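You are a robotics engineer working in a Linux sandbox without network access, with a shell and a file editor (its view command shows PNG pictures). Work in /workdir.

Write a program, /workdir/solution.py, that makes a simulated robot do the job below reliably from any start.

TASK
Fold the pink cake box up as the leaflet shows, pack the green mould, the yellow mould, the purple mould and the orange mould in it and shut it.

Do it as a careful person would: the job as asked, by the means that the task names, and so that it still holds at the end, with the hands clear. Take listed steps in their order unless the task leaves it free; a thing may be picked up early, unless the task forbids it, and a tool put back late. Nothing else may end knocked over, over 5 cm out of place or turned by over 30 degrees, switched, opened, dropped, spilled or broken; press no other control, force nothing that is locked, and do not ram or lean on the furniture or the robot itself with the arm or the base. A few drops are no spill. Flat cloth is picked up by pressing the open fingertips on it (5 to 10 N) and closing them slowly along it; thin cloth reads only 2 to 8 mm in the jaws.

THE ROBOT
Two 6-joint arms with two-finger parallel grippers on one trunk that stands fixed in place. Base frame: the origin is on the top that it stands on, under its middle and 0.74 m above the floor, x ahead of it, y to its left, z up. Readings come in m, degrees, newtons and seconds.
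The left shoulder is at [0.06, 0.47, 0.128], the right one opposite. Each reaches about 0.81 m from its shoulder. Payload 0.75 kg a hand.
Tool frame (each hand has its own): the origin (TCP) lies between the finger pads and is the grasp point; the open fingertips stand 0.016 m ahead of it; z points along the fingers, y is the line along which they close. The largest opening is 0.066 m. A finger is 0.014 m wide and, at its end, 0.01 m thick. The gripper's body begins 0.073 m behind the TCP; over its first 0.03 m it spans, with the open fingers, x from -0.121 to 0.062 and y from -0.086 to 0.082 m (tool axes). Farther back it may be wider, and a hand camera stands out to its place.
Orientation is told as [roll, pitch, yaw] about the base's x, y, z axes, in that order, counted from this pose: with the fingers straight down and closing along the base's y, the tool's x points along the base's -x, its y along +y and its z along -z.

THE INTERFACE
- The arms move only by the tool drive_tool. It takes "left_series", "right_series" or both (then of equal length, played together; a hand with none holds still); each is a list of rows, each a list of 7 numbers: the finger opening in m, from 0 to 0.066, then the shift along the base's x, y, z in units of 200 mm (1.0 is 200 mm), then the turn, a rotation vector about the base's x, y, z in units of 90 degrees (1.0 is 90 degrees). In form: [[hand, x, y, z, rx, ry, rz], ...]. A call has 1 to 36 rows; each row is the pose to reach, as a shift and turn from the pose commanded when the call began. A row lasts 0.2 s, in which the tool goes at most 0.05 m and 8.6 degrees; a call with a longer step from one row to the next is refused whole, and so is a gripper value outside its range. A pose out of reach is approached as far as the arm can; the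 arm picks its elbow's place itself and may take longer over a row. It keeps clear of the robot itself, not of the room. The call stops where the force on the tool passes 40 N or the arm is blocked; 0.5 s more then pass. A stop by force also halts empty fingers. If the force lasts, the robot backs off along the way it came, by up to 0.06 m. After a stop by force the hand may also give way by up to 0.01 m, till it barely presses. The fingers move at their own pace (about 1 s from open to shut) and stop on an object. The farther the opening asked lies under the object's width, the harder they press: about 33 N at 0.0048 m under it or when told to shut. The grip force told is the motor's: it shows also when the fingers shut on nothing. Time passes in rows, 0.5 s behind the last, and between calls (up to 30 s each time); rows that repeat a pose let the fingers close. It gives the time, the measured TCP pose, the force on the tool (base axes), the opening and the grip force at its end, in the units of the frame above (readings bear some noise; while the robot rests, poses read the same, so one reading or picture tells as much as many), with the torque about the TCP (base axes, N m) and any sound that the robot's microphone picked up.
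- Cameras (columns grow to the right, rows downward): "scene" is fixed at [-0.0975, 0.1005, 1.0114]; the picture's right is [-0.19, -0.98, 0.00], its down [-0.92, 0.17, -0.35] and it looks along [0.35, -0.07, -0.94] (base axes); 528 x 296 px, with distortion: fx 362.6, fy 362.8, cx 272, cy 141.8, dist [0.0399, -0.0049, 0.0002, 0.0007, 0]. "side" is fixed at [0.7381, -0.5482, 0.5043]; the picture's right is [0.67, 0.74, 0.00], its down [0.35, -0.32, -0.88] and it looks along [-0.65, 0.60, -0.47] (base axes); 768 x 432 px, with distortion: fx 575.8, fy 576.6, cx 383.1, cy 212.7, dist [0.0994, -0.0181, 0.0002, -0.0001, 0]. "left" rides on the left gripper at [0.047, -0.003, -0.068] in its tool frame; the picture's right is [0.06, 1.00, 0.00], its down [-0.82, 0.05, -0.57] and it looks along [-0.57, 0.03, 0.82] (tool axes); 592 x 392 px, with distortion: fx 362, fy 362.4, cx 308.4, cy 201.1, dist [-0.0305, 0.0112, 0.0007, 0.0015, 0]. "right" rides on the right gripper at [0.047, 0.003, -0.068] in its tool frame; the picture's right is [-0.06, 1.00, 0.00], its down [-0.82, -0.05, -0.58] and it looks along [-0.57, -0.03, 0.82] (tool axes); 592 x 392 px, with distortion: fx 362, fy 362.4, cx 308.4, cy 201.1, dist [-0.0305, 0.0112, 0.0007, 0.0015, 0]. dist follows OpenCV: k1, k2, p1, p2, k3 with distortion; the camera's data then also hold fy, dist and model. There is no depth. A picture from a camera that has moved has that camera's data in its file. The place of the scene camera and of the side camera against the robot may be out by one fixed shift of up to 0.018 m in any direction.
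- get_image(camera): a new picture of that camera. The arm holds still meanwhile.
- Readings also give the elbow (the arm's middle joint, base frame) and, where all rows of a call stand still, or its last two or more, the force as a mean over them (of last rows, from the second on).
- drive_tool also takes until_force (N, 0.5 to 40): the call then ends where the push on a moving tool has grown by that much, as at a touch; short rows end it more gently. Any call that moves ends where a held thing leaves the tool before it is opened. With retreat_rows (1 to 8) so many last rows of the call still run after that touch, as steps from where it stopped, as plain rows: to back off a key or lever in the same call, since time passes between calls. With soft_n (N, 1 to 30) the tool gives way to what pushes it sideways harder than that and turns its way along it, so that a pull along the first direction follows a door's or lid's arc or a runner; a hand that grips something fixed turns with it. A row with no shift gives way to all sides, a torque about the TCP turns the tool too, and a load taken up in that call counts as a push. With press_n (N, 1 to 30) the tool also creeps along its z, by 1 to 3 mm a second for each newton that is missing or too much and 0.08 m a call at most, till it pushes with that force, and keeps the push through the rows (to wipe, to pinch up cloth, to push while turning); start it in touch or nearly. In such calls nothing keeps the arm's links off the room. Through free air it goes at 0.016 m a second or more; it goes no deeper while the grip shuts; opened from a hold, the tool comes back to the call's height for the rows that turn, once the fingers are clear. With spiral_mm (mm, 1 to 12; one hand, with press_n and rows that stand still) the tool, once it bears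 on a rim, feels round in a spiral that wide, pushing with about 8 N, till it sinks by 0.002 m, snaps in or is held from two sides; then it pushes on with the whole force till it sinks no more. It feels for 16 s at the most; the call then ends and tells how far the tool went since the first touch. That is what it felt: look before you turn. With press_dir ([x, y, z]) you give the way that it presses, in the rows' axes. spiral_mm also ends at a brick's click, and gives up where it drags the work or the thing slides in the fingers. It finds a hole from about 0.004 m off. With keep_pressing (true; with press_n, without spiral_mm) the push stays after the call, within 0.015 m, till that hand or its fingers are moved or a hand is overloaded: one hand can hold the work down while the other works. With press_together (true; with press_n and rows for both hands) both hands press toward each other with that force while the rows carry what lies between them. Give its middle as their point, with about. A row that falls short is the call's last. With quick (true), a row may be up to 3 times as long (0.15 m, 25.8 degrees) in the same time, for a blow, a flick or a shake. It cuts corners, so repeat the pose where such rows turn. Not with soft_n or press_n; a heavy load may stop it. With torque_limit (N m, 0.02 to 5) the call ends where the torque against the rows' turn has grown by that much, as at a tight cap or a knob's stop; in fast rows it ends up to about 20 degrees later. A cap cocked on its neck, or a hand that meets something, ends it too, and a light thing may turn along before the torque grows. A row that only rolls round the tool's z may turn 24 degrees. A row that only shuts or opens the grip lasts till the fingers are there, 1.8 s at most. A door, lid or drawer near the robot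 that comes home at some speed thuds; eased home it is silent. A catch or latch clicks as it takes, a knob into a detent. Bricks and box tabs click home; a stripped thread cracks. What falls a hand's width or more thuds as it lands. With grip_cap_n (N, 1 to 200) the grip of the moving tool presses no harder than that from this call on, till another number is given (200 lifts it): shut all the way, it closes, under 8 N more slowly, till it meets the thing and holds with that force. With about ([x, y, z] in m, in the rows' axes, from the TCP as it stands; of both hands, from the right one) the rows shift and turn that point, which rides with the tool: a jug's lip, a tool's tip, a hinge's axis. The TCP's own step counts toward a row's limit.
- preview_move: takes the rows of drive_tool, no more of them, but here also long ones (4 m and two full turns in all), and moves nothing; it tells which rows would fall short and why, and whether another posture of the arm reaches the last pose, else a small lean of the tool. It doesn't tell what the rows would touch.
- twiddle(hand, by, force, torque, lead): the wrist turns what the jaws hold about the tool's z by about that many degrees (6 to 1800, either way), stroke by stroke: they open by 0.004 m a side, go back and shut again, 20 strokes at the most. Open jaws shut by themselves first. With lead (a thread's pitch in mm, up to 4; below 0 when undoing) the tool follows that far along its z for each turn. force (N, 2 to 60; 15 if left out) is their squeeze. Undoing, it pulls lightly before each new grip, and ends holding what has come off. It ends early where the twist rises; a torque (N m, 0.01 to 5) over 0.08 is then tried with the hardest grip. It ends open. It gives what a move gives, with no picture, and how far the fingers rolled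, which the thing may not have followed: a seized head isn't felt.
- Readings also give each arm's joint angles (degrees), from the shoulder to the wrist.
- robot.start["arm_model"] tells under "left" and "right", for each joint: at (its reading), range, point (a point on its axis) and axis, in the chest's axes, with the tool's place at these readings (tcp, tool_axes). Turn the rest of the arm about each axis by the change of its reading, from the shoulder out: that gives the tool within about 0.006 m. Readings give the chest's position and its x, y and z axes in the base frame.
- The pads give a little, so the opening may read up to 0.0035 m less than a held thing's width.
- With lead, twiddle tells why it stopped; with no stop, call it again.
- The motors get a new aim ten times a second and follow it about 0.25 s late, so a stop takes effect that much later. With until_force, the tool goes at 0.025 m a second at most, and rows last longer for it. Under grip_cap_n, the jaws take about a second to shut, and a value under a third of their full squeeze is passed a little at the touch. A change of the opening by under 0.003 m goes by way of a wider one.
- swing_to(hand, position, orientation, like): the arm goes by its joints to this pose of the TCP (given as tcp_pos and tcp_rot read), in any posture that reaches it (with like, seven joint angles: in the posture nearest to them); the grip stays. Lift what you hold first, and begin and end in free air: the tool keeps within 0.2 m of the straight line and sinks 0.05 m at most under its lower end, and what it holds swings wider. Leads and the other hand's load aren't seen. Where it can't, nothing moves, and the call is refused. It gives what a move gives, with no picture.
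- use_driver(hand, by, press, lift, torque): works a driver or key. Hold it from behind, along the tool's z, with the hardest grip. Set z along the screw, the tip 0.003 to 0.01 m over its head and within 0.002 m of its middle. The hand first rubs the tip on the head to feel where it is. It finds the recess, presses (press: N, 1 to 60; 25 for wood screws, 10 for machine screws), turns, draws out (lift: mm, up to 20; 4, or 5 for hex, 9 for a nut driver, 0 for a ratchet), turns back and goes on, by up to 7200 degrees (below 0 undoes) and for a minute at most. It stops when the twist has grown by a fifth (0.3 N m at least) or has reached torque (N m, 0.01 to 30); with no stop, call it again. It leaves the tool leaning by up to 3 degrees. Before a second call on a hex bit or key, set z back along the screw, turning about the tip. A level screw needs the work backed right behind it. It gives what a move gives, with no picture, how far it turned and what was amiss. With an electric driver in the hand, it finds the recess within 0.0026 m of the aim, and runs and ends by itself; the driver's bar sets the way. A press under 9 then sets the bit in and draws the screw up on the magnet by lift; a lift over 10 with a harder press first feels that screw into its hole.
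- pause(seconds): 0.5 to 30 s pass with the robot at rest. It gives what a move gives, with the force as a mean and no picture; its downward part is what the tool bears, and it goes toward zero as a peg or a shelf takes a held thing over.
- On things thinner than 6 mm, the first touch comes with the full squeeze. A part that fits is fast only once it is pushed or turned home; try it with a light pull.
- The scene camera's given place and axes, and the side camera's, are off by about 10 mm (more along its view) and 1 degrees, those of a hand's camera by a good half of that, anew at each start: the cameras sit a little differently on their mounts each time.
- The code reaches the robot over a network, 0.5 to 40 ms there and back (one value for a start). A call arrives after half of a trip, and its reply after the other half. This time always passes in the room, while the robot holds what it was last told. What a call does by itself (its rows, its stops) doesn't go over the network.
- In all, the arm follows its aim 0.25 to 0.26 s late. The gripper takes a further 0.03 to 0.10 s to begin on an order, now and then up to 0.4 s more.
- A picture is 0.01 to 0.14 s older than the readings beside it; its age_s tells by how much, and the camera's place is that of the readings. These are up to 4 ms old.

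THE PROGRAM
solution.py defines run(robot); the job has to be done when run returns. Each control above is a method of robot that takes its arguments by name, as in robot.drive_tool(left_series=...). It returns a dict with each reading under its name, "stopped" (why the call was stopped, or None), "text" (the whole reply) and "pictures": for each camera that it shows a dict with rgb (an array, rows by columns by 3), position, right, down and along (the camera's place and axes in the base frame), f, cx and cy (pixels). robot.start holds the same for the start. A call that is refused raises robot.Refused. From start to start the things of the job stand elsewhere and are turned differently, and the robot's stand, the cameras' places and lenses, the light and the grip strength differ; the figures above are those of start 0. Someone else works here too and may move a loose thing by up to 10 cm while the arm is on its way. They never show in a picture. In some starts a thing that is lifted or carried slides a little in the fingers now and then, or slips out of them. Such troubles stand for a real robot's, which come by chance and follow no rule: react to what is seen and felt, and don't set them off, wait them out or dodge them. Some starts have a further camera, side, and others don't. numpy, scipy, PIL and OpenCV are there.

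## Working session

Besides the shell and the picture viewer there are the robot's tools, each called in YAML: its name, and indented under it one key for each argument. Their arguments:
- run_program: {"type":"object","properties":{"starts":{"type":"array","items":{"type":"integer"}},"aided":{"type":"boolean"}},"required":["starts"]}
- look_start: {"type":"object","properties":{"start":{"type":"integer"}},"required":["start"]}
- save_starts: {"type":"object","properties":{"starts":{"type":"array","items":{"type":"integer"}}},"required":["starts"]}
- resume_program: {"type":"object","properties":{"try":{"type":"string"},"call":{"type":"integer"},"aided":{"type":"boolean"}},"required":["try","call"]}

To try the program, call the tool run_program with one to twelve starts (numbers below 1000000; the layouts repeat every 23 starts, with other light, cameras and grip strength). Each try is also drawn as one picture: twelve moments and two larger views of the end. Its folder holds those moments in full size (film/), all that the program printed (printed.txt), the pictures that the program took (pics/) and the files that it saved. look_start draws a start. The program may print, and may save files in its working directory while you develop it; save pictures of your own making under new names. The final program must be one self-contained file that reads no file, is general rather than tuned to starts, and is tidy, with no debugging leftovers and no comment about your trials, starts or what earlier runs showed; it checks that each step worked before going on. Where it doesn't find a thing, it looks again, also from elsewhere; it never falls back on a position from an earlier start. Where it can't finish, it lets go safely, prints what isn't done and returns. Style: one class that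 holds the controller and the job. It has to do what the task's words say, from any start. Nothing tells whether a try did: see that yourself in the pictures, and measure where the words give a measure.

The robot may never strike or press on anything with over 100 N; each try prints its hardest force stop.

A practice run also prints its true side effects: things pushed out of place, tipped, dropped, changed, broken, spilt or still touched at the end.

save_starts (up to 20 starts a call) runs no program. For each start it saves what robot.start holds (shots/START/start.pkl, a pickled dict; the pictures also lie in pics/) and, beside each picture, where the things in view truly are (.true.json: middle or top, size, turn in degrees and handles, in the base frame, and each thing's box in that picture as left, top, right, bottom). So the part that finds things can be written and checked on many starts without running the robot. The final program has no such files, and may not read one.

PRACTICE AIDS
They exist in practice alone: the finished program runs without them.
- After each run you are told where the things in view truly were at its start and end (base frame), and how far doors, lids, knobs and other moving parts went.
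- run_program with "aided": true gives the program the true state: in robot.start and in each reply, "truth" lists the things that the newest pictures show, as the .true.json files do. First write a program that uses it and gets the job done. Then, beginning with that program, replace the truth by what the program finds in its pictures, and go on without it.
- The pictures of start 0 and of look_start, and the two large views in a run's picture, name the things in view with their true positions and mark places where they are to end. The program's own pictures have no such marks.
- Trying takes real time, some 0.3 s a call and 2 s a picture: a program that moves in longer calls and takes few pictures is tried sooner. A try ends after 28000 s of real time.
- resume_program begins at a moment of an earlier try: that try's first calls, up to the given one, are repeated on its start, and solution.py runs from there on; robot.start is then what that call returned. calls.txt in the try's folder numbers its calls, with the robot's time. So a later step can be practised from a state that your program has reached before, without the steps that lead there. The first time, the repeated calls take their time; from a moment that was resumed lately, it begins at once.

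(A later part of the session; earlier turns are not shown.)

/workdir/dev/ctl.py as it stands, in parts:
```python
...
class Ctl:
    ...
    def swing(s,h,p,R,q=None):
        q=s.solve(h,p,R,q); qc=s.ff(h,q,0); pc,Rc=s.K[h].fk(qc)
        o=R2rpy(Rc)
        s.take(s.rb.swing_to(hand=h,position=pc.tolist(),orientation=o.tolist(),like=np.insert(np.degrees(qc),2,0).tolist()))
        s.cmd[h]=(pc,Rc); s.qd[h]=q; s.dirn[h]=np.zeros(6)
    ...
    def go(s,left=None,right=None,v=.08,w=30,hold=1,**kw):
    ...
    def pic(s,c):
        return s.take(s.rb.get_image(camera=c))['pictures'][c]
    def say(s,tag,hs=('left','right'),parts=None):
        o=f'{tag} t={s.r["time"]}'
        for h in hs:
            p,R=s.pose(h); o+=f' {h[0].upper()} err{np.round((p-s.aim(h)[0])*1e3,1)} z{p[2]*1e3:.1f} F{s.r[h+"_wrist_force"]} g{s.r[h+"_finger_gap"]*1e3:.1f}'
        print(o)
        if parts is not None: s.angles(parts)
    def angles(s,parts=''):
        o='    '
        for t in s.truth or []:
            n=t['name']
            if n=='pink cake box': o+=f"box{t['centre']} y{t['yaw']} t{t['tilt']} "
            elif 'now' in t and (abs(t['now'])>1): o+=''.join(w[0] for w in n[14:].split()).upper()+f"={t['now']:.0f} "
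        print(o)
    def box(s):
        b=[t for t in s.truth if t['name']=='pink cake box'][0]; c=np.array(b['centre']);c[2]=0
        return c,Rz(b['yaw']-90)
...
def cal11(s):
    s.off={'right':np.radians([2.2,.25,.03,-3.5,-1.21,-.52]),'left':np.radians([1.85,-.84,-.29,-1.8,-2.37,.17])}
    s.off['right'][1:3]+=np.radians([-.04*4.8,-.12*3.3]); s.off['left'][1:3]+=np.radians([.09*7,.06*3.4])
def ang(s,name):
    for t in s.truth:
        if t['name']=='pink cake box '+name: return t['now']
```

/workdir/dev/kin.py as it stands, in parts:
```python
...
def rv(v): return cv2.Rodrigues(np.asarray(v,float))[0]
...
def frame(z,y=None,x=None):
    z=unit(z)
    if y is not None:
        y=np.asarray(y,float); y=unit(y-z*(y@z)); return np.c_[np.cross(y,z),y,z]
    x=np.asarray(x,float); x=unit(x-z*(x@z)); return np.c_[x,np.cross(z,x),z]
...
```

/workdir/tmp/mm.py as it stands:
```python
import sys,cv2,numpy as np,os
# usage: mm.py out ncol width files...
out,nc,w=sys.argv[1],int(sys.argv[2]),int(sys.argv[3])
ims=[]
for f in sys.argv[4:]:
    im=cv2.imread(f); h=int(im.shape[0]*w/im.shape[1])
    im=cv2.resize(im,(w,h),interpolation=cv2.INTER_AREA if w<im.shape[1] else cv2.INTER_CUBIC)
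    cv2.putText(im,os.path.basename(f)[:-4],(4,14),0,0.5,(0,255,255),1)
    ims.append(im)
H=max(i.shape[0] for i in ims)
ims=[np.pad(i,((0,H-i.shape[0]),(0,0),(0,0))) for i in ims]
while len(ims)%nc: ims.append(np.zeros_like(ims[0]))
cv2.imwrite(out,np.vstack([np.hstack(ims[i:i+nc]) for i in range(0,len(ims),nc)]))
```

```bash
cd /workdir; ls; ls dev runs runs/017_start11 runs/017_start11/pics; cat dev/kin.py dev/ctl.py
```

```text
dev
pics
runs
shots
solution.py
start0
tmp
dev:
al.pkl
ctl.py
edge.py
exp1.py
exp2.py
exp3.py
exp4.py
fitk.py
kin.py
mos.npy
mosaic.py
poses.pkl
showmos.py
vis.py

runs:
003_start0
004_start0
005_start9
006_start11
006_start9
007_start11
008_start11
009_start11
010_start11
011_start11
012_start11
013_start11
014_start11
015_start11
016_start11
017_start11

runs/017_start11:
calls.txt
film
film.png
pics
printed.txt
solution.py

runs/017_start11/pics:
000_left.json
000_left.png
000_right.json
000_right.png
000_scene.json
000_scene.png
000_side.json
000_side.png
011_side.json
011_side.png
028_side.json
028_side.png
049_side.json
049_side.png
065_side.json
065_side.png
import numpy as np, cv2, pickle, time
from scipy.spatial.transform import Rotation as Rot
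R0=np.diag([-1.,1.,-1.])
def rpy2R(o): return Rot.from_euler('xyz',o,degrees=True).as_matrix()@R0
def R2rpy(R): return Rot.from_matrix(R@R0).as_euler('xyz',degrees=True)
def rv(v): return cv2.Rodrigues(np.asarray(v,float))[0]
def logR(R): return Rot.from_matrix(R).as_rotvec()
def unit(v):
    v=np.asarray(v,float); return v/np.linalg.norm(v)
def Rz(d): return rv([0,0,np.radians(d)])
def frame(z,y=None,x=None):
    z=unit(z)
    if y is not None:
        y=np.asarray(y,float); y=unit(y-z*(y@z)); return np.c_[np.cross(y,z),y,z]
    x=np.asarray(x,float); x=unit(x-z*(x@z)); return np.c_[x,np.cross(z,x),z]
J6=[0,1,3,4,5,6]
class Kin:
    def __init__(s,start,hand):
        m=start['arm_model'][hand]; c=np.array([0,0,0.128])
        s.q0=np.radians(np.array(m['at'])[J6]); s.lim=np.radians(np.array(m['range'])[J6])
        s.pt=np.array(m['point'])[J6]+c; s.ax=np.array([unit(m['axis'][j]) for j in J6])
        s.p=np.array(m['tcp'])+c; s.R=Rot.from_matrix(np.array(m['tool_axes']).T).as_matrix()
    def fk(s,q,full=False):
        R=np.eye(3); t=np.zeros(3); P=[];A=[]
        for j in range(6):
            P.append(R@s.pt[j]+t); A.append(R@s.ax[j])
            r=rv(s.ax[j]*(q[j]-s.q0[j])); t=t+R@(s.pt[j]-r@s.pt[j]); R=R@r
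        if full: return R@s.p+t,R@s.R,np.array(P),np.array(A)
        return R@s.p+t,R@s.R
    def jac(s,q):
        p,R,P,A=s.fk(q,True); return np.r_[np.cross(A,p-P).T,A.T]
    def ik(s,p,R,q,it=60):
        q=np.array(q,float)
        for _ in range(it):
            a,b,P,A=s.fk(q,True); e=np.r_[p-a,0.2*logR(R@b.T)]
            if np.linalg.norm(e)<1e-4: return q,0.
            J=np.r_[np.cross(A,a-P).T,0.2*A.T]
            d=J.T@np.linalg.solve(J@J.T+1e-5*np.eye(6),e); d*=min(1,0.3/np.abs(d).max())
            q=np.clip(q+d,s.lim[:,0]+0.02,s.lim[:,1]-0.02)
        return q,np.linalg.norm(e)
    def best(s,p,R):
        sh=s.pt[1]; w=p-0.2*R[:,2]-sh; q1=np.arctan2(w[1],w[0])*s.ax[0][2]
        out=[]
        for q6 in (-2,0,2):
            q,e=s.ik(p,R,[q1,0.3,1.2,0,1.3,q6]); out.append((e+1e-5*abs(q[3]),q,e))
        _,q,e=min(out,key=lambda a:a[0]); return q,e
SIDE={'left':1,'right':-1}
TIP=.016
class Ctl:
    def __init__(s,robot,state=None):
        s.rb=robot; s.r=robot.start; s.log=[]; s.fric=[]
        st=state['start'] if state else robot.start
        s.st0={k:st[k] for k in('arm_model',)}
        s.K={h:Kin(st,h) for h in SIDE}
        s.off={h:np.zeros(6) for h in SIDE}; s.cam={h:np.zeros(6) for h in SIDE}
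        s.cmd={h:s.read(h) for h in SIDE}; s.gap={h:.066 for h in SIDE}
        s.dirn={h:np.zeros(6) for h in SIDE}; s.qd={h:s.qread(h) for h in SIDE}
        s.truth=s.r.get('truth')
    def read(s,h): return np.array(s.r[h+'_tcp_pos']),rpy2R(s.r[h+'_tcp_rot'])
    def qread(s,h): return s.K[h].ik(*s.read(h),np.radians(np.array(s.r[h+'_joint angles'])[J6]),it=3)[0]
    def pose(s,h):
        p,R=s.K[h].fk(s.qread(h)+s.off[h]); return p+TIP*R[:,2],R
    def aim(s,h):
        p,R=s.K[h].fk(s.qd[h]+s.off[h]); return p+TIP*R[:,2],R
    def grav(s,h,q):
        p,R,P,A=s.K[h].fk(q,True)
        ms=[(1,.79,P[1]+.74*(P[2]-P[1])),(2,.32,P[2]+.53*(P[3]-P[2])),(3,.41,.5*(P[3]+P[4])),(4,.115,P[4]+.047*R[:,2]),(5,.6,p+R@[-.028,0,-.095])]
        return np.array([sum(A[j]@np.cross(c-P[j],[0,0,-9.81*m]) for k,m,c in ms if k>=j) for j in range(6)])
    KP=np.array([110,265,227,40,40,15.])
    def ff(s,h,q,d):
        t=s.grav(h,q)
        sag=np.radians(np.array([0,.16,.16,0,0,0])*t)
        band=np.radians(np.array([.28,.35,.35,.2,.22,.3])+np.array([0,.05,.055,0,0,0])*np.abs(t))
        return q-sag+band*d
    def take(s,r):
        if 'time' in r: s.r=r
        if 'truth' in r: s.truth=r['truth']
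        if r.get('stopped'): print('  STOP',r['stopped'])
        for k in r:
            if 'sound' in k or 'heard' in k or 'micro' in k: print('  SOUND',k,r[k])
        return r
    def solve(s,h,p,R,q=None):
        p=np.asarray(p)-TIP*R[:,2]
        q,e=s.K[h].best(p,R) if q is None else s.K[h].ik(p,R,q+s.off[h])
        if e>2e-3: print('  unreachable',h,np.round(p,3),round(e,4),np.degrees(q).round())
        return q-s.off[h]
    def swing(s,h,p,R,q=None):
        q=s.solve(h,p,R,q); qc=s.ff(h,q,0); pc,Rc=s.K[h].fk(qc)
        o=R2rpy(Rc)
        s.take(s.rb.swing_to(hand=h,position=pc.tolist(),orientation=o.tolist(),like=np.insert(np.degrees(qc),2,0).tolist()))
        s.cmd[h]=(pc,Rc); s.qd[h]=q; s.dirn[h]=np.zeros(6)
    def track(s,h,way,v,w):
        """way: list of (p,R,gap[,force]); gives rows' aims"""
        p0,R0_=s.aim(h); g0=s.gap[h]; f0=getattr(s,'F',{}).get(h,np.zeros(3)); out=[]
        for wp in way:
            p,R,g=wp[:3]; f=np.asarray(wp[3],float) if len(wp)>3 else np.zeros(3)
            p=p0 if p is None else np.asarray(p,float); R=R0_ if R is None else R; g=g0 if g is None else g
            a=logR(R@R0_.T); n=max(1,int(np.ceil(max(np.linalg.norm(p-p0)/(v*.2),np.degrees(np.linalg.norm(a))/(w*.2),abs(g-g0)/.012,np.linalg.norm(f-f0)/5)-1e-6)))
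            for i in range(1,n+1): t=i/n; out.append((p0+t*(p-p0),rv(a*t)@R0_,g0+t*(g-g0),f0+t*(f-f0)))
            p0,R0_,g0,f0=p,R,g,f
        return out
    def go(s,left=None,right=None,v=.08,w=30,hold=1,**kw):
        T={h:s.track(h,way,v,w) for h,way in(('left',left),('right',right)) if way}
        n=max(len(t) for t in T.values()); C={}
        if not hasattr(s,'F'): s.F={}
        for h,t in T.items():
            t+= [t[-1]]*(n-len(t)+hold); q=s.qd[h]; d=s.dirn[h]; C[h]=[]
            if not d.any():
                q=s.qread(h)
            for p,R,g,f in t:
                q1=s.solve(h,p,R,q); d=np.clip(d+(q1-q)/np.radians(.1),-1,1); q=q1
                Jt=s.K[h].jac(q); tq=Jt.T@np.r_[f,np.cross(TIP*R[:,2],f)]
                C[h].append((*s.K[h].fk(s.ff(h,q,d)+tq/s.KP),g))
            s.qd[h]=q; s.dirn[h]=d; s.gap[h]=g; s.F[h]=f
        n+=hold
        for i in range(0,n,36):
            args={}
            for h in C:
                p0,R0_=s.cmd[h]; seg=C[h][i:i+36]
                args[h+'_series']=[[float(np.clip(g,0,.066)),*((p-p0)/.2).tolist(),*(logR(R@R0_.T)/(np.pi/2)).tolist()] for p,R,g in seg]
                s.cmd[h]=seg[-1][:2]
            r=s.take(s.rb.drive_tool(**args,**kw))
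            if r['stopped']:
                for h in C: s.cmd[h]=s.read(h); s.qd[h]=s.qread(h); s.dirn[h]=np.zeros(6); s.F[h]=np.zeros(3)
                return r
        for h in C: s.fric.append((h,s.qd[h],s.qread(h),s.dirn[h],s.grav(h,s.qd[h]),s.F[h]))
        return r
    def pic(s,c):
        return s.take(s.rb.get_image(camera=c))['pictures'][c]
    def say(s,tag,hs=('left','right'),parts=None):
        o=f'{tag} t={s.r["time"]}'
        for h in hs:
            p,R=s.pose(h); o+=f' {h[0].upper()} err{np.round((p-s.aim(h)[0])*1e3,1)} z{p[2]*1e3:.1f} F{s.r[h+"_wrist_force"]} g{s.r[h+"_finger_gap"]*1e3:.1f}'
        print(o)
        if parts is not None: s.angles(parts)
    def angles(s,parts=''):
        o='    '
        for t in s.truth or []:
            n=t['name']
            if n=='pink cake box': o+=f"box{t['centre']} y{t['yaw']} t{t['tilt']} "
            elif 'now' in t and (abs(t['now'])>1): o+=''.join(w[0] for w in n[14:].split()).upper()+f"={t['now']:.0f} "
        print(o)
    def box(s):
        b=[t for t in s.truth if t['name']=='pink cake box'][0]; c=np.array(b['centre']);c[2]=0
        return c,Rz(b['yaw']-90)
def tilt(az,deg,roll=0):
    """fingers lean by deg toward azimuth az; roll 0: closing line level (camera side above), 90: closing line in the vertical plane"""
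    d=Rz(az)@np.array([np.sin(np.radians(deg)),0,-np.cos(np.radians(deg))])
    return frame(d,y=Rz(az)@[0,1,0])@Rz(roll)

def cal11(s):
    s.off={'right':np.radians([2.2,.25,.03,-3.5,-1.21,-.52]),'left':np.radians([1.85,-.84,-.29,-1.8,-2.37,.17])}
    s.off['right'][1:3]+=np.radians([-.04*4.8,-.12*3.3]); s.off['left'][1:3]+=np.radians([.09*7,.06*3.4])
def ang(s,name):
    for t in s.truth:
        if t['name']=='pink cake box '+name: return t['now']
```

```bash
cd /workdir; cat dev/exp3.py; cat dev/vis.py dev/edge.py dev/fitk.py; cat runs/017_start11/printed.txt | head -80
```

```text
def run(robot):
    s=Ctl(robot); cal11(s)
    c,B=s.box(); W=lambda x,y,z:c+B@np.array([x,y,z])/1000
    RL=tilt(-80,35,0)
    s.swing('left',W(-30,20,80),RL); s.go(left=[(W(-30,20,30),RL,0)])
    s.go(left=[(W(-30,20,7),RL,0),(None,None,None,[0,0,-8])],v=.04)
    s.go(left=[(W(45,20,7),RL,0,[3,0,-8]),(None,None,None,[0,0,-14])],v=.04); s.say('drag',['left'],'')
    c,B=s.box()
    s.go(left=[(None,None,None),(W(-35,40,30),RL,0),(W(-35,40,7),RL,0),(None,None,None,[0,0,-18])],v=.06)
    Y=-40
    def wp(p,t=50,g=.05):
        R=B@tilt(180,t,-90); return (p+R[:,1]*np.sign(R[2,1])*g/2,R,g)
    s.swing('right',*wp(W(140,Y,60))[:2]); print(np.degrees(s.qd['right']).round())
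    s.go(right=[wp(W(135,Y,-12)),wp(W(100,Y,-12))],v=.05); s.pic('side')
    def arc(a,r=44):
        o=np.interp(a,[0,90,180],[2,4,10])
        return wp(W(54+r*np.cos(np.radians(a))+o*np.sin(np.radians(a)),Y,1.5+r*np.sin(np.radians(a))-o*np.cos(np.radians(a))),np.interp(a,[0,90,180],[50,50,15]),np.interp(a,[0,60,100],[.05,.05,.01]))
    for top in(20,45,70,90,110,130,150,165,180,195):
        a0=-15 if top<100 else 20
        s.go(right=[arc(a) for a in range(a0,top+1,5)],v=.08); a1=ang(s,'front wall'); s.say('top',['right'])
        if top in(90,165): s.pic('side')
        s.go(right=[arc(a) for a in range(top,a0-1,-5)],v=.1); a2=ang(s,'front wall')
        s.take(robot.pause(seconds=10)); print('  ',top,a1,a2,ang(s,'front wall'))
    s.pic('side')
from kin import *
def camR(pic): return Rot.from_matrix(np.c_[pic['right'],pic['down'],pic['along']]).as_matrix()
def proj(pic,P,R=None,t=None):
    R=camR(pic) if R is None else R; t=np.asarray(pic['position']) if t is None else t
    X=(np.asarray(P)-t)@R; z=np.maximum(X[...,2],1e-4); x=X[...,0]/z; y=X[...,1]/z
    k1,k2,p1,p2,k3=pic['dist']; r=np.minimum(x*x+y*y,2.5); f=1+k1*r+k2*r*r+k3*r**3
    return np.stack([pic['f']*(x*f+2*p1*x*y+p2*(r+2*x*x))+pic['cx'],pic['fy']*(y*f+p1*(r+2*y*y)+2*p2*x*y)+pic['cy']],-1)
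PIV={'back wall':(-.0541,0),'front wall':(.0541,0),'left back ear':(-.0826,-.105),'right back ear':(-.0826,.105),'left front ear':(.0826,-.105),'right front ear':(.0826,.105),
'left inner wall':(0,-.1711),'right inner wall':(0,.1711),'left outer wall':(0,-.1082),'right outer wall':(0,.1082),'left wall top':(0,-.1643),'right wall top':(0,.1643)}
def truepose(truths):
    A=[];B=[]
    for tr in truths:
        for t in tr:
            n=t['name'][14:]
            if n in PIV: A.append(PIV[n]);B.append(t['pivot'][:2])
            if t['name']=='pink cake box': A.append((0,0));B.append(t['centre'][:2])
    U=np.unique(np.c_[A,B],axis=0);A=U[:,:2];B=U[:,2:]
    a=A-A.mean(0);b=B-B.mean(0); th=np.arctan2((a[:,0]*b[:,1]-a[:,1]*b[:,0]).sum(),(a*b).sum())
    R=Rz(np.degrees(th)); return np.r_[B.mean(0)-R[:2,:2]@A.mean(0),0],R
def rect(pic,c,B,R=None,t=None,res=0.0005,z=0.003,xr=(-.28,.13),yr=(-.25,.25)):
    X,Y=np.meshgrid(np.arange(*xr,res),np.arange(*yr,res),indexing='ij')
    P=np.stack([X,Y,np.full_like(X,z)],-1)@B.T+c
    uv=proj(pic,P,R,t).astype(np.float32)
    return cv2.remap(pic['rgb'],uv[...,0],uv[...,1],cv2.INTER_CUBIC)
from vis import *
from scipy.ndimage import map_coordinates
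half=[(100.5,0),(103.5,7.3),(110.5,10.5),(110.5,105),(108.3,105)]
mid=[(107,130),(93,154),(61.5,154),(57.7,150.5),(57.7,105),(54,105),(55.6,112),(55.6,164.5),(51.5,164.5),(49,226.5),(39,226.5),(37.5,229.3),(19.5,229.3),(18,226.5)]
half+=mid+[(-x,y) for x,y in mid[::-1]]
half+=[(-108.3,105),(-110.5,105),(-110.5,97),(-113,97),(-113.7,104),(-117,112),(-123,119.5),(-136,130),(-157,143),(-191,143),(-209,97.5),(-215,97.5),(-215,93),(-247,93),(-256,90.5),(-262.5,84),(-265,75),(-265,0)]
half=np.array(half)/1000; OUT=np.r_[half,half[-2:0:-1]*[1,-1]]
def samples(poly,step=.003,minlen=.008):
    P=[];N=[];I=[]
    for i,(a,b) in enumerate(zip(poly,np.roll(poly,-1,0))):
        L=np.linalg.norm(b-a)
        if L<minlen: continue
        d=(b-a)/L
        for s in np.arange(.002,L-.0015,step): P.append(a+d*s);N.append([d[1],-d[0]]);I.append(i)
    return np.array(P),np.array(N),np.array(I)
SP,SN,SI=samples(OUT)
for sx in(1,-1):
    for sy in(1,-1):
        a,b,c=samples(np.array([(17,99),(17,103.7),(40,103.7),(40,99)])/1000,.002,.004)
        SP=np.r_[SP,a*[sx,sy]];SN=np.r_[SN,b*[sx,sy]];SI=np.r_[SI,c+1000]
def pinkness(rgb):
    f=rgb.astype(np.float32); return cv2.GaussianBlur(f[...,0]-f[...,1],(0,0),.6)
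def dark(rgb): return cv2.dilate((cv2.morphologyEx((rgb.max(-1)<85).astype(np.uint8),cv2.MORPH_OPEN,np.ones((11,11)))),np.ones((11,11)))>0
def find(f,m,uv,n,w):
    s=np.arange(-w-2,w+2.01,.5); G=uv[:,None]+n[:,None]*s[None,:,None]
    v=map_coordinates(f,[G[...,1],G[...,0]],order=1,cval=np.nan); bad=map_coordinates(m.astype(np.float32),[G[...,1],G[...,0]],order=1,cval=1)>0
    g=v[:,:-4]-v[:,4:]; g[np.isnan(g)|bad[:,2:-2]]=0; g*=np.exp(-.5*(s[2:-2]/(1.5*w))**2)
    k=np.clip(g.argmax(1),1,g.shape[1]-2); i=np.arange(len(k)); a,b,c=g[i,k-1],g[i,k],g[i,k+1]
    off=s[2:-2][k]+.25*(a-c)/np.minimum(a-2*b+c,-1e-6)
    return off,(b>14)&(a>0)&(c>0)&(np.abs(off)<w)
def refine(pic,c,B,R,t,ws=(14,8,5,3,3),prior=(.05,.02)):
    f=pinkness(pic['rgb']);m=dark(pic['rgb']);P=np.c_[SP,np.full(len(SP),.003)]@B.T+c;N=np.c_[SN,np.zeros(len(SN))]@B.T
    for w in ws:
        uv=proj(pic,P,R,t); T=np.cross([0,0,1],N); tg=proj(pic,P+T*1e-3,R,t)-uv; n=np.c_[tg[:,1],-tg[:,0]]; n/=np.linalg.norm(n,axis=1)[:,None]+1e-9
        n*=np.sign(((proj(pic,P+N*1e-3,R,t)-uv)*n).sum(1))[:,None]
        off,ok=find(f,m,uv,n,w); ok&=((P-t)@R[:,2]>.02); tgt=(uv+n*off[:,None])[ok]; n=n[ok]
        if ok.sum()<20: return R,t,9,0,None,None
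        for it in range(6):
            fun=lambda x:((proj(pic,P[ok],rv(x[:3])@R,t+x[3:])-tgt)*n).sum(1)
            r=fun(np.zeros(6)); J=np.stack([(fun(e*1e-5)-r)/1e-5 for e in np.eye(6)],1)
            W=1/(1+(r/max(.4,w/4*.7**it))**2); H=J.T@(J*W[:,None])
            x=-np.linalg.solve(H+np.diag([1/.01**2]*3+[1/.003**2]*3)*(1 if w>3 else .01),J.T@(W*r)); R=rv(x[:3])@R;t=t+x[3:]
    return R,t,np.median(np.abs(r)),ok.sum(),H,(ok,r)
if __name__=='__main__':
    old=pickle.load(open('al.pkl','rb'));k=0;out=[];res={}
    for run in('006_start9','006_start11'):
        d=pickle.load(open(f'../runs/{run}/log.pkl','rb')); L=d['log']; c,B=truepose([l['truth'] for l in L])
        for i,l in enumerate(L):
            x=old[k][2];k+=1;p=l['pic']
            R,t,e,n,H,rr=refine(p,c,B,rv(x[:3])@camR(p),p['position']+x[3:],ws=(8,5,3,3,3))
            out.append(dict(run=run,h=l['h'],R=R,t=t,e=e,n=n,H=H,r=l['r'],Rc=camR(p),tc=p['position'],cmd=(l['p'],l['R'])))
            if rr:
                for s,v in zip(SI[rr[0]],rr[1]): res.setdefault(s,[]).append(v)
    pickle.dump(out,open('poses.pkl','wb'))
    np.set_printoptions(precision=1,suppress=True,linewidth=200)
    for o in out[::4]:
        h=o['h'];r=o['r'];Rt=rpy2R(r[h+'_tcp_rot']);pt=np.array(r[h+'_tcp_pos'])
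        dR=o['R']@o['Rc'].T; tip=o['t']+dR@(pt-o['tc'])
        print(h[0],o['n'],'%.2f'%o['e'],'rot',np.degrees(logR(dR)),'tool',np.degrees(Rt.T@logR(dR)),'tcp',(tip-pt)*1e3,'sag',(pt-o['cmd'][0])*1e3,np.array(r[h+'_joint angles'])[J6].round(0))
    print({int(k):round(float(np.median(v)),1) for k,v in sorted(res.items()) if abs(np.median(v))>.25})
from edge import *
from scipy.optimize import least_squares
np.set_printoptions(precision=2,suppress=True,linewidth=200)
out=pickle.load(open('poses.pkl','rb'))
def grav(K,q):
    p,R,P,A=K.fk(q,True)
    ms=[(1,.79,P[1]+.74*(P[2]-P[1])),(2,.32,P[2]+.53*(P[3]-P[2])),(3,.41,.5*(P[3]+P[4])),(4,.115,P[4]+.047*R[:,2]),(5,.6,p+R@[-.028,0,-.095])]
    return np.array([sum(A[j]@np.cross(c-P[j],[0,0,-9.81*m]) for k,m,c in ms if k>=j) for j in range(6)])
for run in('006_start9','006_start11'):
  st=pickle.load(open(f'../runs/{run}/log.pkl','rb'))['start']
  for h in('right','left'):
    K=Kin(st,h); O=[o for o in out if o['run']==run and o['h']==h and o['n']>120 and o['e']<.45]
    rows=[]
    for o in O:
        r=o['r'];q=np.radians(np.array(r[h+'_joint angles'])[J6]); p,R,P,A=K.fk(q,True); tau=grav(K,q)
        y=np.r_[logR(o['R']@o['Rc'].T),o['t']-o['tc']]
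        Jq=np.r_[A.T,np.cross(A,o['tc']-P).T]; Jc=np.block([[R,np.zeros((3,3))],[np.zeros((3,3)),R]])
        C=np.linalg.inv(o['H'])*1.0**2+np.diag([.002**2]*3+[.0005**2]*3); W=np.linalg.cholesky(np.linalg.inv(C)).T
        qc,_=K.ik(*o['cmd'],q)
        rows.append((y,Jq,Jc,tau,W,q,qc,p-np.array(r[h+'_tcp_pos']),o['tc']-p))
    print(run,h,len(O),'fk err mm',np.abs([r[7] for r in rows]).max(0)*1e3)
    for name in('off','off+flex','off+flex+lash','off+flex+lash+cyc'):
        Ms=[];sg=[]
        for y,Jq,Jc,tau,W,q,qc,_,_ in rows:
            M=[Jq,Jc];sg=[.03]*6+[.02]*3+[.008]*3
            if 'flex' in name: M.append(Jq*tau); sg+=[.03]*6
            if 'lash' in name: M.append(Jq*np.tanh(tau/.03)); sg+=[.01]*6
            if 'cyc' in name: M+=[Jq*np.sin(q),Jq*np.cos(q)]; sg+=[.01]*12
            Ms.append(np.hstack(M))
        A=np.vstack([r[4]@M for r,M in zip(rows,Ms)]+[np.diag(1/np.array(sg))]); b=np.r_[np.concatenate([r[4]@r[0] for r in rows]),np.zeros(len(sg))]
        x=np.linalg.lstsq(A,b,rcond=None)[0]; E=np.array([r[0]-M@x for r,M in zip(rows,Ms)])
        Et=np.array([e[3:]+np.cross(e[:3],-r[8]) for e,r in zip(E,rows)])
        print(' ',name,'chi %.2f'%np.sqrt(np.mean((A@x-b)**2)),'rot',np.degrees(E[:,:3].std(0)),'tcp',Et.std(0)*1e3)
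        if name in('off+flex',): print('     off',np.degrees(x[:6]),'cam',np.degrees(x[6:9]),x[9:12]*1e3,'rest',np.degrees(x[12:]))
    D=np.degrees([r[5]-r[6] for r in rows]); T=np.array([r[3] for r in rows])
    print('   q-qc mean',D.mean(0),'std',D.std(0),'tau mean',T.mean(0),'slope',np.array([np.polyfit(T[:,j],D[:,j],1)[0] for j in range(1,6)]))
drag t=8.8 L err[-14.   -3.    0.6] z7.6 F[-6.3, 5.5, 16.7] g0.0
    box[0.274, -0.125, 0.002] y89.0 t0 
  unreachable right [ 0.409 -0.167  0.089] 0.013 [ 31.  58.  36.  31. 125. 132.]
[ 29.  58.  36.  34. 126. 132.]
top t=20.1 R err[ 0.8 -2.  -4.6] z28.8 F[13.3, 7.4, -7.0] g50.6
   20 9.6 1.2 1.2
top t=36.3 R err[ 4.3 -3.3 -6.8] z42.8 F[16.5, 7.9, -7.5] g50.6
   45 12.3 1.3 1.3
top t=54.6 R err[ 9.5 -8.9 -6.1] z50.9 F[18.4, 6.3, -5.6] g41.4
   70 16.2 3.5 3.5
top t=74.7 R err[ 0.1  0.5 -1.4] z51.7 F[12.6, 7.8, -2.6] g20.3
   90 3.5 0.6 0.6
top t=95.2 R err[11.3 -9.3 -4.5] z43.6 F[16.8, 4.0, -4.2] g11.1
   110 40.9 17.0 17.0
top t=115.8 R err[ 0.1 -1.   0. ] z42.3 F[9.5, 7.1, -2.4] g10.2
   130 17.0 17.0 16.9
top t=137.9 R err[ 0.2 -1.6 -1.1] z31.6 F[9.3, 6.1, -2.9] g9.3
   150 16.9 16.9 16.9
top t=161.5 R err[-1.1 -0.4 -1.2] z22.1 F[8.1, 5.6, -3.0] g9.7
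   165 16.9 16.9 16.9
top t=186.2 R err[-0.4 -0.7  0.1] z12.9 F[7.9, 5.8, -2.4] g10.0
   180 16.9 16.9 16.9
top t=212.7 R err[ 0.4 -0.8  5. ] z6.0 F[1.6, -3.1, 15.6] g9.0
   195 16.9 16.9 16.9
```

```bash
cd /workdir; python3 tmp/mm.py tmp/v.png 2 768 runs/017_start11/pics/011_side.png runs/017_start11/pics/028_side.png runs/017_start11/pics/049_side.png runs/017_start11/pics/065_side.png; ls start0 start0/pics pics
```

```text
pics:

start0:
pics

start0/pics:
000_left.json
000_left.png
000_right.json
000_right.png
000_scene.json
000_scene.png
000_side.json
000_side.png
```

View /workdir/tmp/v.png

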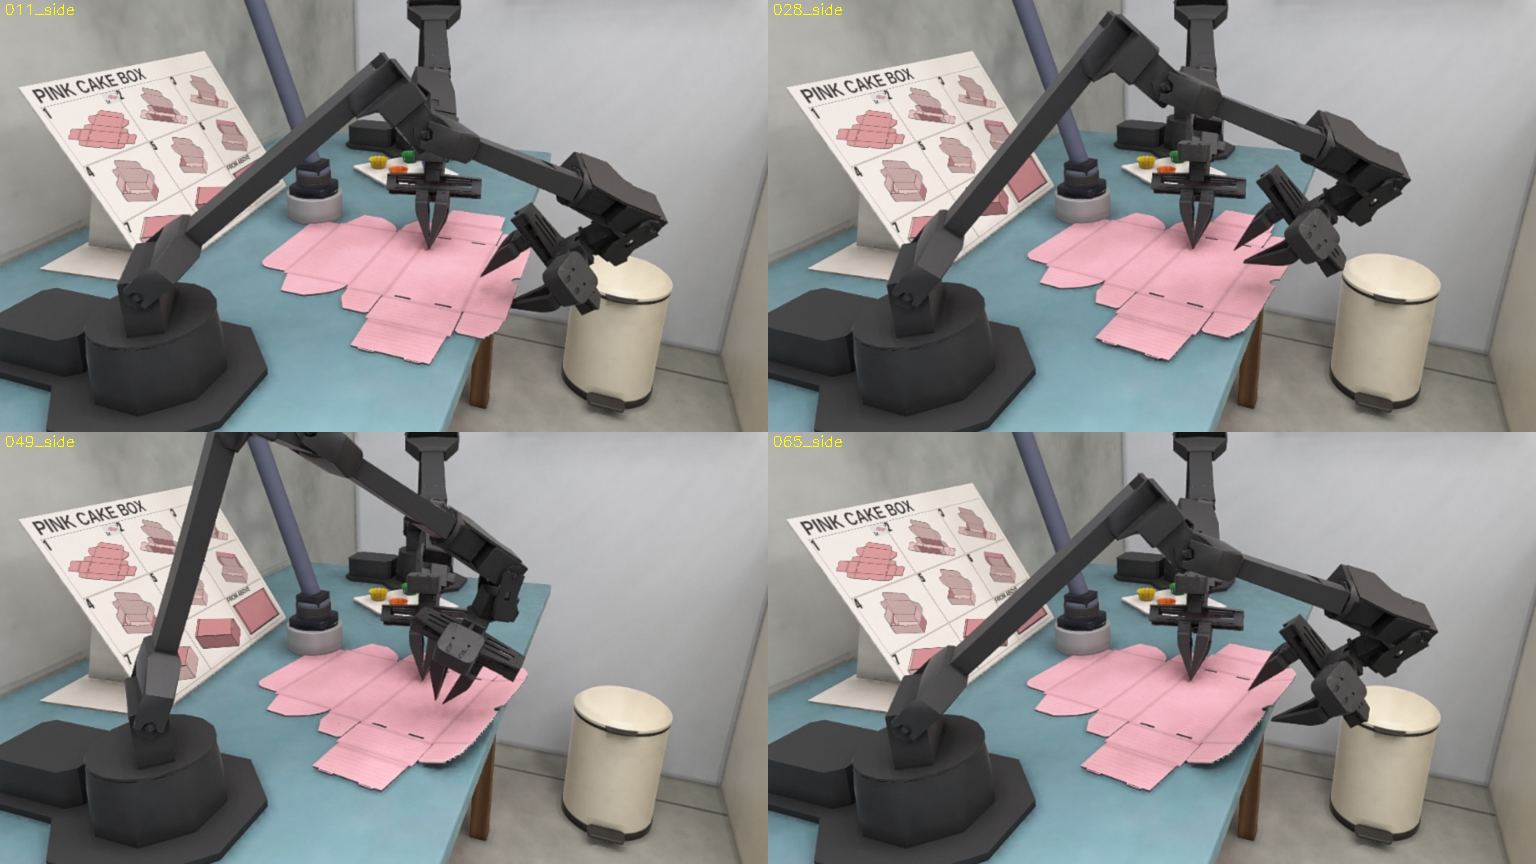

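View /workdir/start0/pics/000_scene.png

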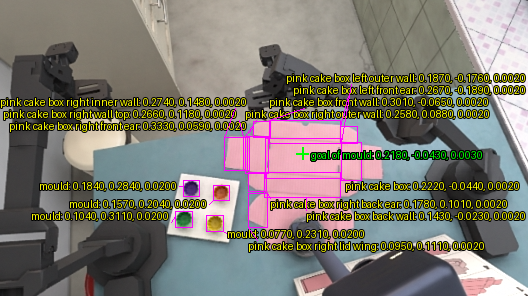

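```bash
cd /workdir/dev; cat exp4.py | head -40; cat > exp5.py <<'E'
def run(robot):
    T0=time.time()
    s=Ctl(robot); cal11(s)
    c,B=s.box(); W=lambda x,y,z:c+B@np.array([x,y,z])/1000
    print(c,B[:,0])
    def squeeze(h,edge,u,name,cap,top,t0=2.2,P=14,w=40,first=False,side=1):
        nonlocal c,B
        c,B=s.box()
        u=B@np.array([*u,0.]); ax=np.cross(u,[0,0,1]); e=W(*edge,3)
        piv=e-u*.0635
        def wp(a,g,dz=0,f=0):
            Q=rv(ax*np.radians(a-t0)); R=Q@frame([0,0,-1],y=u*side)
            return (piv+Q@u*(g/2)+[0,0,dz+(.01*np.sin(np.radians(max(a-t0,0))))],R,g,[0,0,-f])
        if first: s.swing(h,*wp(0,.066,.05)[:2])
        s.go(**{h:[wp(0,.066,.02),wp(0,.066,.004)]},grip_cap_n=200)
        s.go(**{h:[wp(0,.066,0),wp(0,.066,0,P)]},v=.02)
        q=wp(0,.0635,0,P); s.gap[h]=0
        s.go(**{h:[(q[0],q[1],0,q[3])]},hold=1,grip_cap_n=cap); s.say('  sq',[h]); print('   ff',s.r[h+'_finger_force'])
        s.go(**{h:[(lambda q:(q[0],q[1],0,q[3]))(wp(a,.0635,0,P)) for a in np.linspace(0,top,5)[1:]]},w=w,hold=0); a1=ang(s,name); s.say('  up',[h])
        s.pic(h)
        s.gap[h]=.066
        s.go(**{h:[wp(top,.066,0,P)]}); s.go(**{h:[wp(top,.066,.02),wp(0,.066,.04)]})
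        print(name,'cap',cap,'top',top,'t0',t0,'->',a1,ang(s,name),'wall',time.time()-T0); s.angles()
    squeeze('right',(110.5,-50),(1,0),'front wall',6,12,first=True)
    squeeze('right',(110.5,-50),(1,0),'front wall',12,12,t0=2.8)
    squeeze('right',(110.5,-50),(1,0),'front wall',20,12,t0=2.8,P=20)
    squeeze('right',(78,-154),(0,-1),'left front ear',6,25,first=True,side=-1)
    squeeze('right',(0,-226.5),(0,-1),'left inner wall',8,25,first=True,side=-1)
E
cat kin.py ctl.py exp5.py > ../solution.py
```

```text
def run(robot):
    s=Ctl(robot); cal11(s)
    s.swing('right',[.2,-.12,.08],tilt(90,0))
    for az,t,roll,g in [(90,0,0,.04),(90,10,90,.04),(90,20,90,.04),(90,30,90,.04),(90,40,90,.04),(90,50,90,.04),(90,55,90,.066),(90,20,90,0),(90,35,90,0),(90,20,0,0),(90,55,0,0),(90,-20,0,0),(90,-35,0,0)]:
        R=tilt(az,t,roll)
        lo=R[:,1]*np.sign(R[2,1])*g/2*(abs(R[2,1])>.1)
        P=np.array([.2,-.12,0.003])+lo
        s.go(right=[(P+[0,0,.05],R,g),(P+[0,0,.015],R,g)]); o=[]
        for z in(.006,.003,0,-.003):
            s.go(right=[(P+[0,0,z],R,g)],v=.03); p,Rm=s.pose('right'); o.append((round((p[2]-P[2])*1e3,1),s.r['right_wrist_force'][2]))
        print(t,roll,g,[(float(a),b) for a,b in o],s.r['right_finger_gap'])
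        s.go(right=[(P+[0,0,.05],R,g)])
```

run_program:
  starts: [11]
  aided: true

```text
start 11: the program ran to its end; ended at 49 s after 38 calls; force stops 0; side effects: none; picture: runs/018_start11/film.png
truly, at the start (base frame, m): pink cake box middle [0.222, -0.118, 0.002], turned 89.0 degrees; mould middle [0.07, 0.339, 0.02], turned -129.0 degrees; pink cake box inside top [0.218, -0.118, 0.003], turned 89.0 degrees; mould middle [0.017, 0.274, 0.02], turned -122.0 degrees; mould middle [0.135, 0.286, 0.02], turned -115.0 degrees; mould middle [0.083, 0.221, 0.02], turned -108.0 degrees; pink cake box left inner wall middle [0.218, -0.317, 0.002], turned to 0.0 degrees (shut 90.0, open 0.0); pink cake box left front ear middle [0.3, -0.248, 0.002], turned to -0.0 degrees (shut 90.0, open 0.0); pink cake box left wall top middle [0.218, -0.286, 0.002], turned to 0.0 degrees (shut 90.0, open 0.0); pink cake box left outer wall middle [0.219, -0.255, 0.002], turned to -0.0 degrees (shut 90.0, open 0.0); small white board middle [0.076, 0.28, 0.005], turned -129.0 degrees; pink cake box right inner wall middle [0.226, 0.08, 0.002], turned to 0.0 degrees (shut 90.0, open 0.0); pink cake box left back ear middle [0.139, -0.245, 0.002], turned to 0.0 degrees (shut 90.0, open 0.0); pink cake box right wall top middle [0.225, 0.05, 0.002], turned to 0.0 degrees (shut 90.0, open 0.0); pink cake box front wall middle [0.304, -0.12, 0.002], turned to -0.0 degrees (shut 90.0, open 0.0); pink cake box right front ear middle [0.305, 0.009, 0.002], turned to -0.0 degrees (shut 90.0, open 0.0)
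truly, at the end (base frame, m): pink cake box middle [0.21, -0.122, 0.002], turned 86.0 degrees; mould middle [0.07, 0.339, 0.02], turned -129.0 degrees; pink cake box inside top [0.206, -0.122, 0.003], turned 86.0 degrees; mould middle [0.017, 0.274, 0.02], turned -122.0 degrees; mould middle [0.135, 0.286, 0.02], turned -115.0 degrees; mould middle [0.083, 0.221, 0.02], turned -108.0 degrees; pink cake box left inner wall middle [0.196, -0.32, 0.002], turned to 0.0 degrees (shut 90.0, open 0.0); pink cake box left wall top middle [0.198, -0.29, 0.002], turned to 1.0 degrees (shut 90.0, open 0.0); pink cake box left outer wall middle [0.201, -0.258, 0.002], turned to -0.0 degrees (shut 90.0, open 0.0); pink cake box left back ear middle [0.121, -0.245, 0.002], turned to 0.3 degrees (shut 90.0, open 0.0); pink cake box left front ear middle [0.282, -0.255, 0.006], turned to 11.5 degrees (shut 90.0, open 0.0); pink cake box left lid wing middle [0.039, -0.228, 0.002], turned to 0.1 degrees (shut 90.0, open 0.0); pink cake box back wall middle [0.128, -0.117, 0.002], turned to 0.0 degrees (shut 90.0, open 0.0); pink cake box front wall middle [0.291, -0.128, 0.002], turned to 0.0 degrees (shut 90.0, open 0.0); pink cake box lid middle [0.048, -0.111, 0.002], turned to -0.0 degrees (shut 90.0, open 0.0); pink cake box tuck flap middle [-0.029, -0.106, 0.002], turned to 0.0 degrees (shut 90.0, open 0.0)
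truly, parts that move: pink cake box left inner wall turns from 90 (shut) to 0 (open) degrees: 0 at the start, 0 to 0 on the way, 0 at the end; pink cake box left front ear turns from 90 (shut) to 0 (open) degrees: -0 at the start, -0 to 33.3 on the way, 11.5 at the end; pink cake box left wall top turns from 90 (shut) to 0 (open) degrees: 0 at the start, -0.1 to 1 on the way, 1 at the end; pink cake box left outer wall turns from 90 (shut) to 0 (open) degrees: -0 at the start, -0.1 to 0.8 on the way, -0 at the end; pink cake box right inner wall turns from 90 (shut) to 0 (open) degrees: 0 at the start, 0 to 0 on the way, 0 at the end; pink cake box left back ear turns from 90 (shut) to 0 (open) degrees: 0 at the start, 0 to 0.3 on the way, 0.3 at the end; pink cake box right wall top turns from 90 (shut) to 0 (open) degrees: 0 at the start, 0 to 0 on the way, -0 at the end; pink cake box front wall turns from 90 (shut) to 0 (open) degrees: -0 at the start, -0 to 0.7 on the way, 0 at the end
[ 0.222 -0.118  0.   ] [ 0.9998477  -0.01745241  0.        ]
  sq t=6.5 R err[ 0.1 -0.3  0.5] z2.2 F[3.7, 1.6, 15.9] g63.9
   ff 3.4
  up t=8.3 R err[-5.7 -0.5 -1.8] z8.3 F[1.2, 3.1, 8.4] g48.0
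front wall cap 6 top 12 t0 2.2 -> 0.7 0.7 wall 22.660603046417236
    box[0.221, -0.12, 0.002] y89.0 t0 
  sq t=14.8 R err[ 3.1 -0.7  1.3] z2.7 F[4.3, 2.8, 11.9] g58.8
   ff 7.2
  up t=16.3 R err[-2.3 -2.3 -2. ] z7.7 F[4.8, 4.3, 7.0] g45.7
front wall cap 12 top 12 t0 2.8 -> 0.0 0.1 wall 40.48461699485779
    box[0.217, -0.121, 0.002] y87.0 t0 
  sq t=23.1 R err[ 4.  -0.7  1.1] z2.5 F[5.9, 3.7, 19.3] g58.0
   ff 13.8
  up t=24.4 R err[-4.5 -1.6 -3. ] z6.7 F[4.3, 5.4, 11.9] g29.3
front wall cap 20 top 12 t0 2.8 -> 0.3 0.4 wall 59.5087525844574
    box[0.208, -0.123, 0.002] y86.0 t0 
  sq t=33.5 R err[-0.5  0.7  0.6] z2.4 F[-3.2, -3.2, 18.6] g61.4
   ff 4.4
  up t=35.4 R err[-0.8  1.9 -2. ] z17.2 F[-5.4, -8.6, 16.6] g58.6
left front ear cap 6 top 25 t0 2.2 -> 33.3 11.5 wall 81.89570307731628
    box[0.209, -0.122, 0.002] y86.0 t0 LFE=12 
  sq t=44.1 R err[-1.1 -1.2  0.7] z2.5 F[-5.6, -7.9, 26.3] g64.8
   ff 7.6
  up t=45.5 R err[-0.2  5.8 -3.9] z15.3 F[-1.5, -3.2, 5.2] g45.9
left inner wall cap 8 top 25 t0 2.2 -> 0.0 0.0 wall 102.12386775016785
    box[0.21, -0.122, 0.002] y86.0 t0 LFE=12
```

```bash
cd /workdir; ls runs/018_start11/pics; python3 tmp/mm.py tmp/v.png 3 592 runs/018_start11/pics/0[0-9][1-9]_right.png runs/018_start11/pics/0[1-9]0_right.png; cat runs/018_start11/calls.txt | cut -c1-150 | head -20
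```

```text
000_left.json
000_left.png
000_right.json
000_right.png
000_scene.json
000_scene.png
000_side.json
000_side.png
007_right.json
007_right.png
016_right.json
016_right.png
024_right.json
024_right.png
034_right.json
034_right.png
044_right.json
044_right.png
1 2.6 s swing_to
2 4.0 s drive_tool
3 5.5 s drive_tool
4 6.5 s drive_tool
5 8.3 s drive_tool
6 8.3 s get_image
7 9.2 s drive_tool
8 11.0 s drive_tool
9 12.3 s drive_tool
10 13.9 s drive_tool
11 14.8 s drive_tool
12 16.3 s drive_tool
13 16.4 s get_image
14 17.3 s drive_tool
15 19.0 s drive_tool
16 20.4 s drive_tool
17 22.1 s drive_tool
18 23.1 s drive_tool
19 24.4 s drive_tool
20 24.4 s get_image[ WARN:0@0.055] global loadsave.cpp:275 findDecoder imread_('runs/018_start11/pics/0[1-9]0_right.png'): can't open/read file: check file path/integrity
Traceback (most recent call last):
  File "/workdir/tmp/mm.py", line 6, in <module>
    im=cv2.imread(f); h=int(im.shape[0]*w/im.shape[1])
                            ^^^^^^^^
AttributeError: 'NoneType' object has no attribute 'shape'
```

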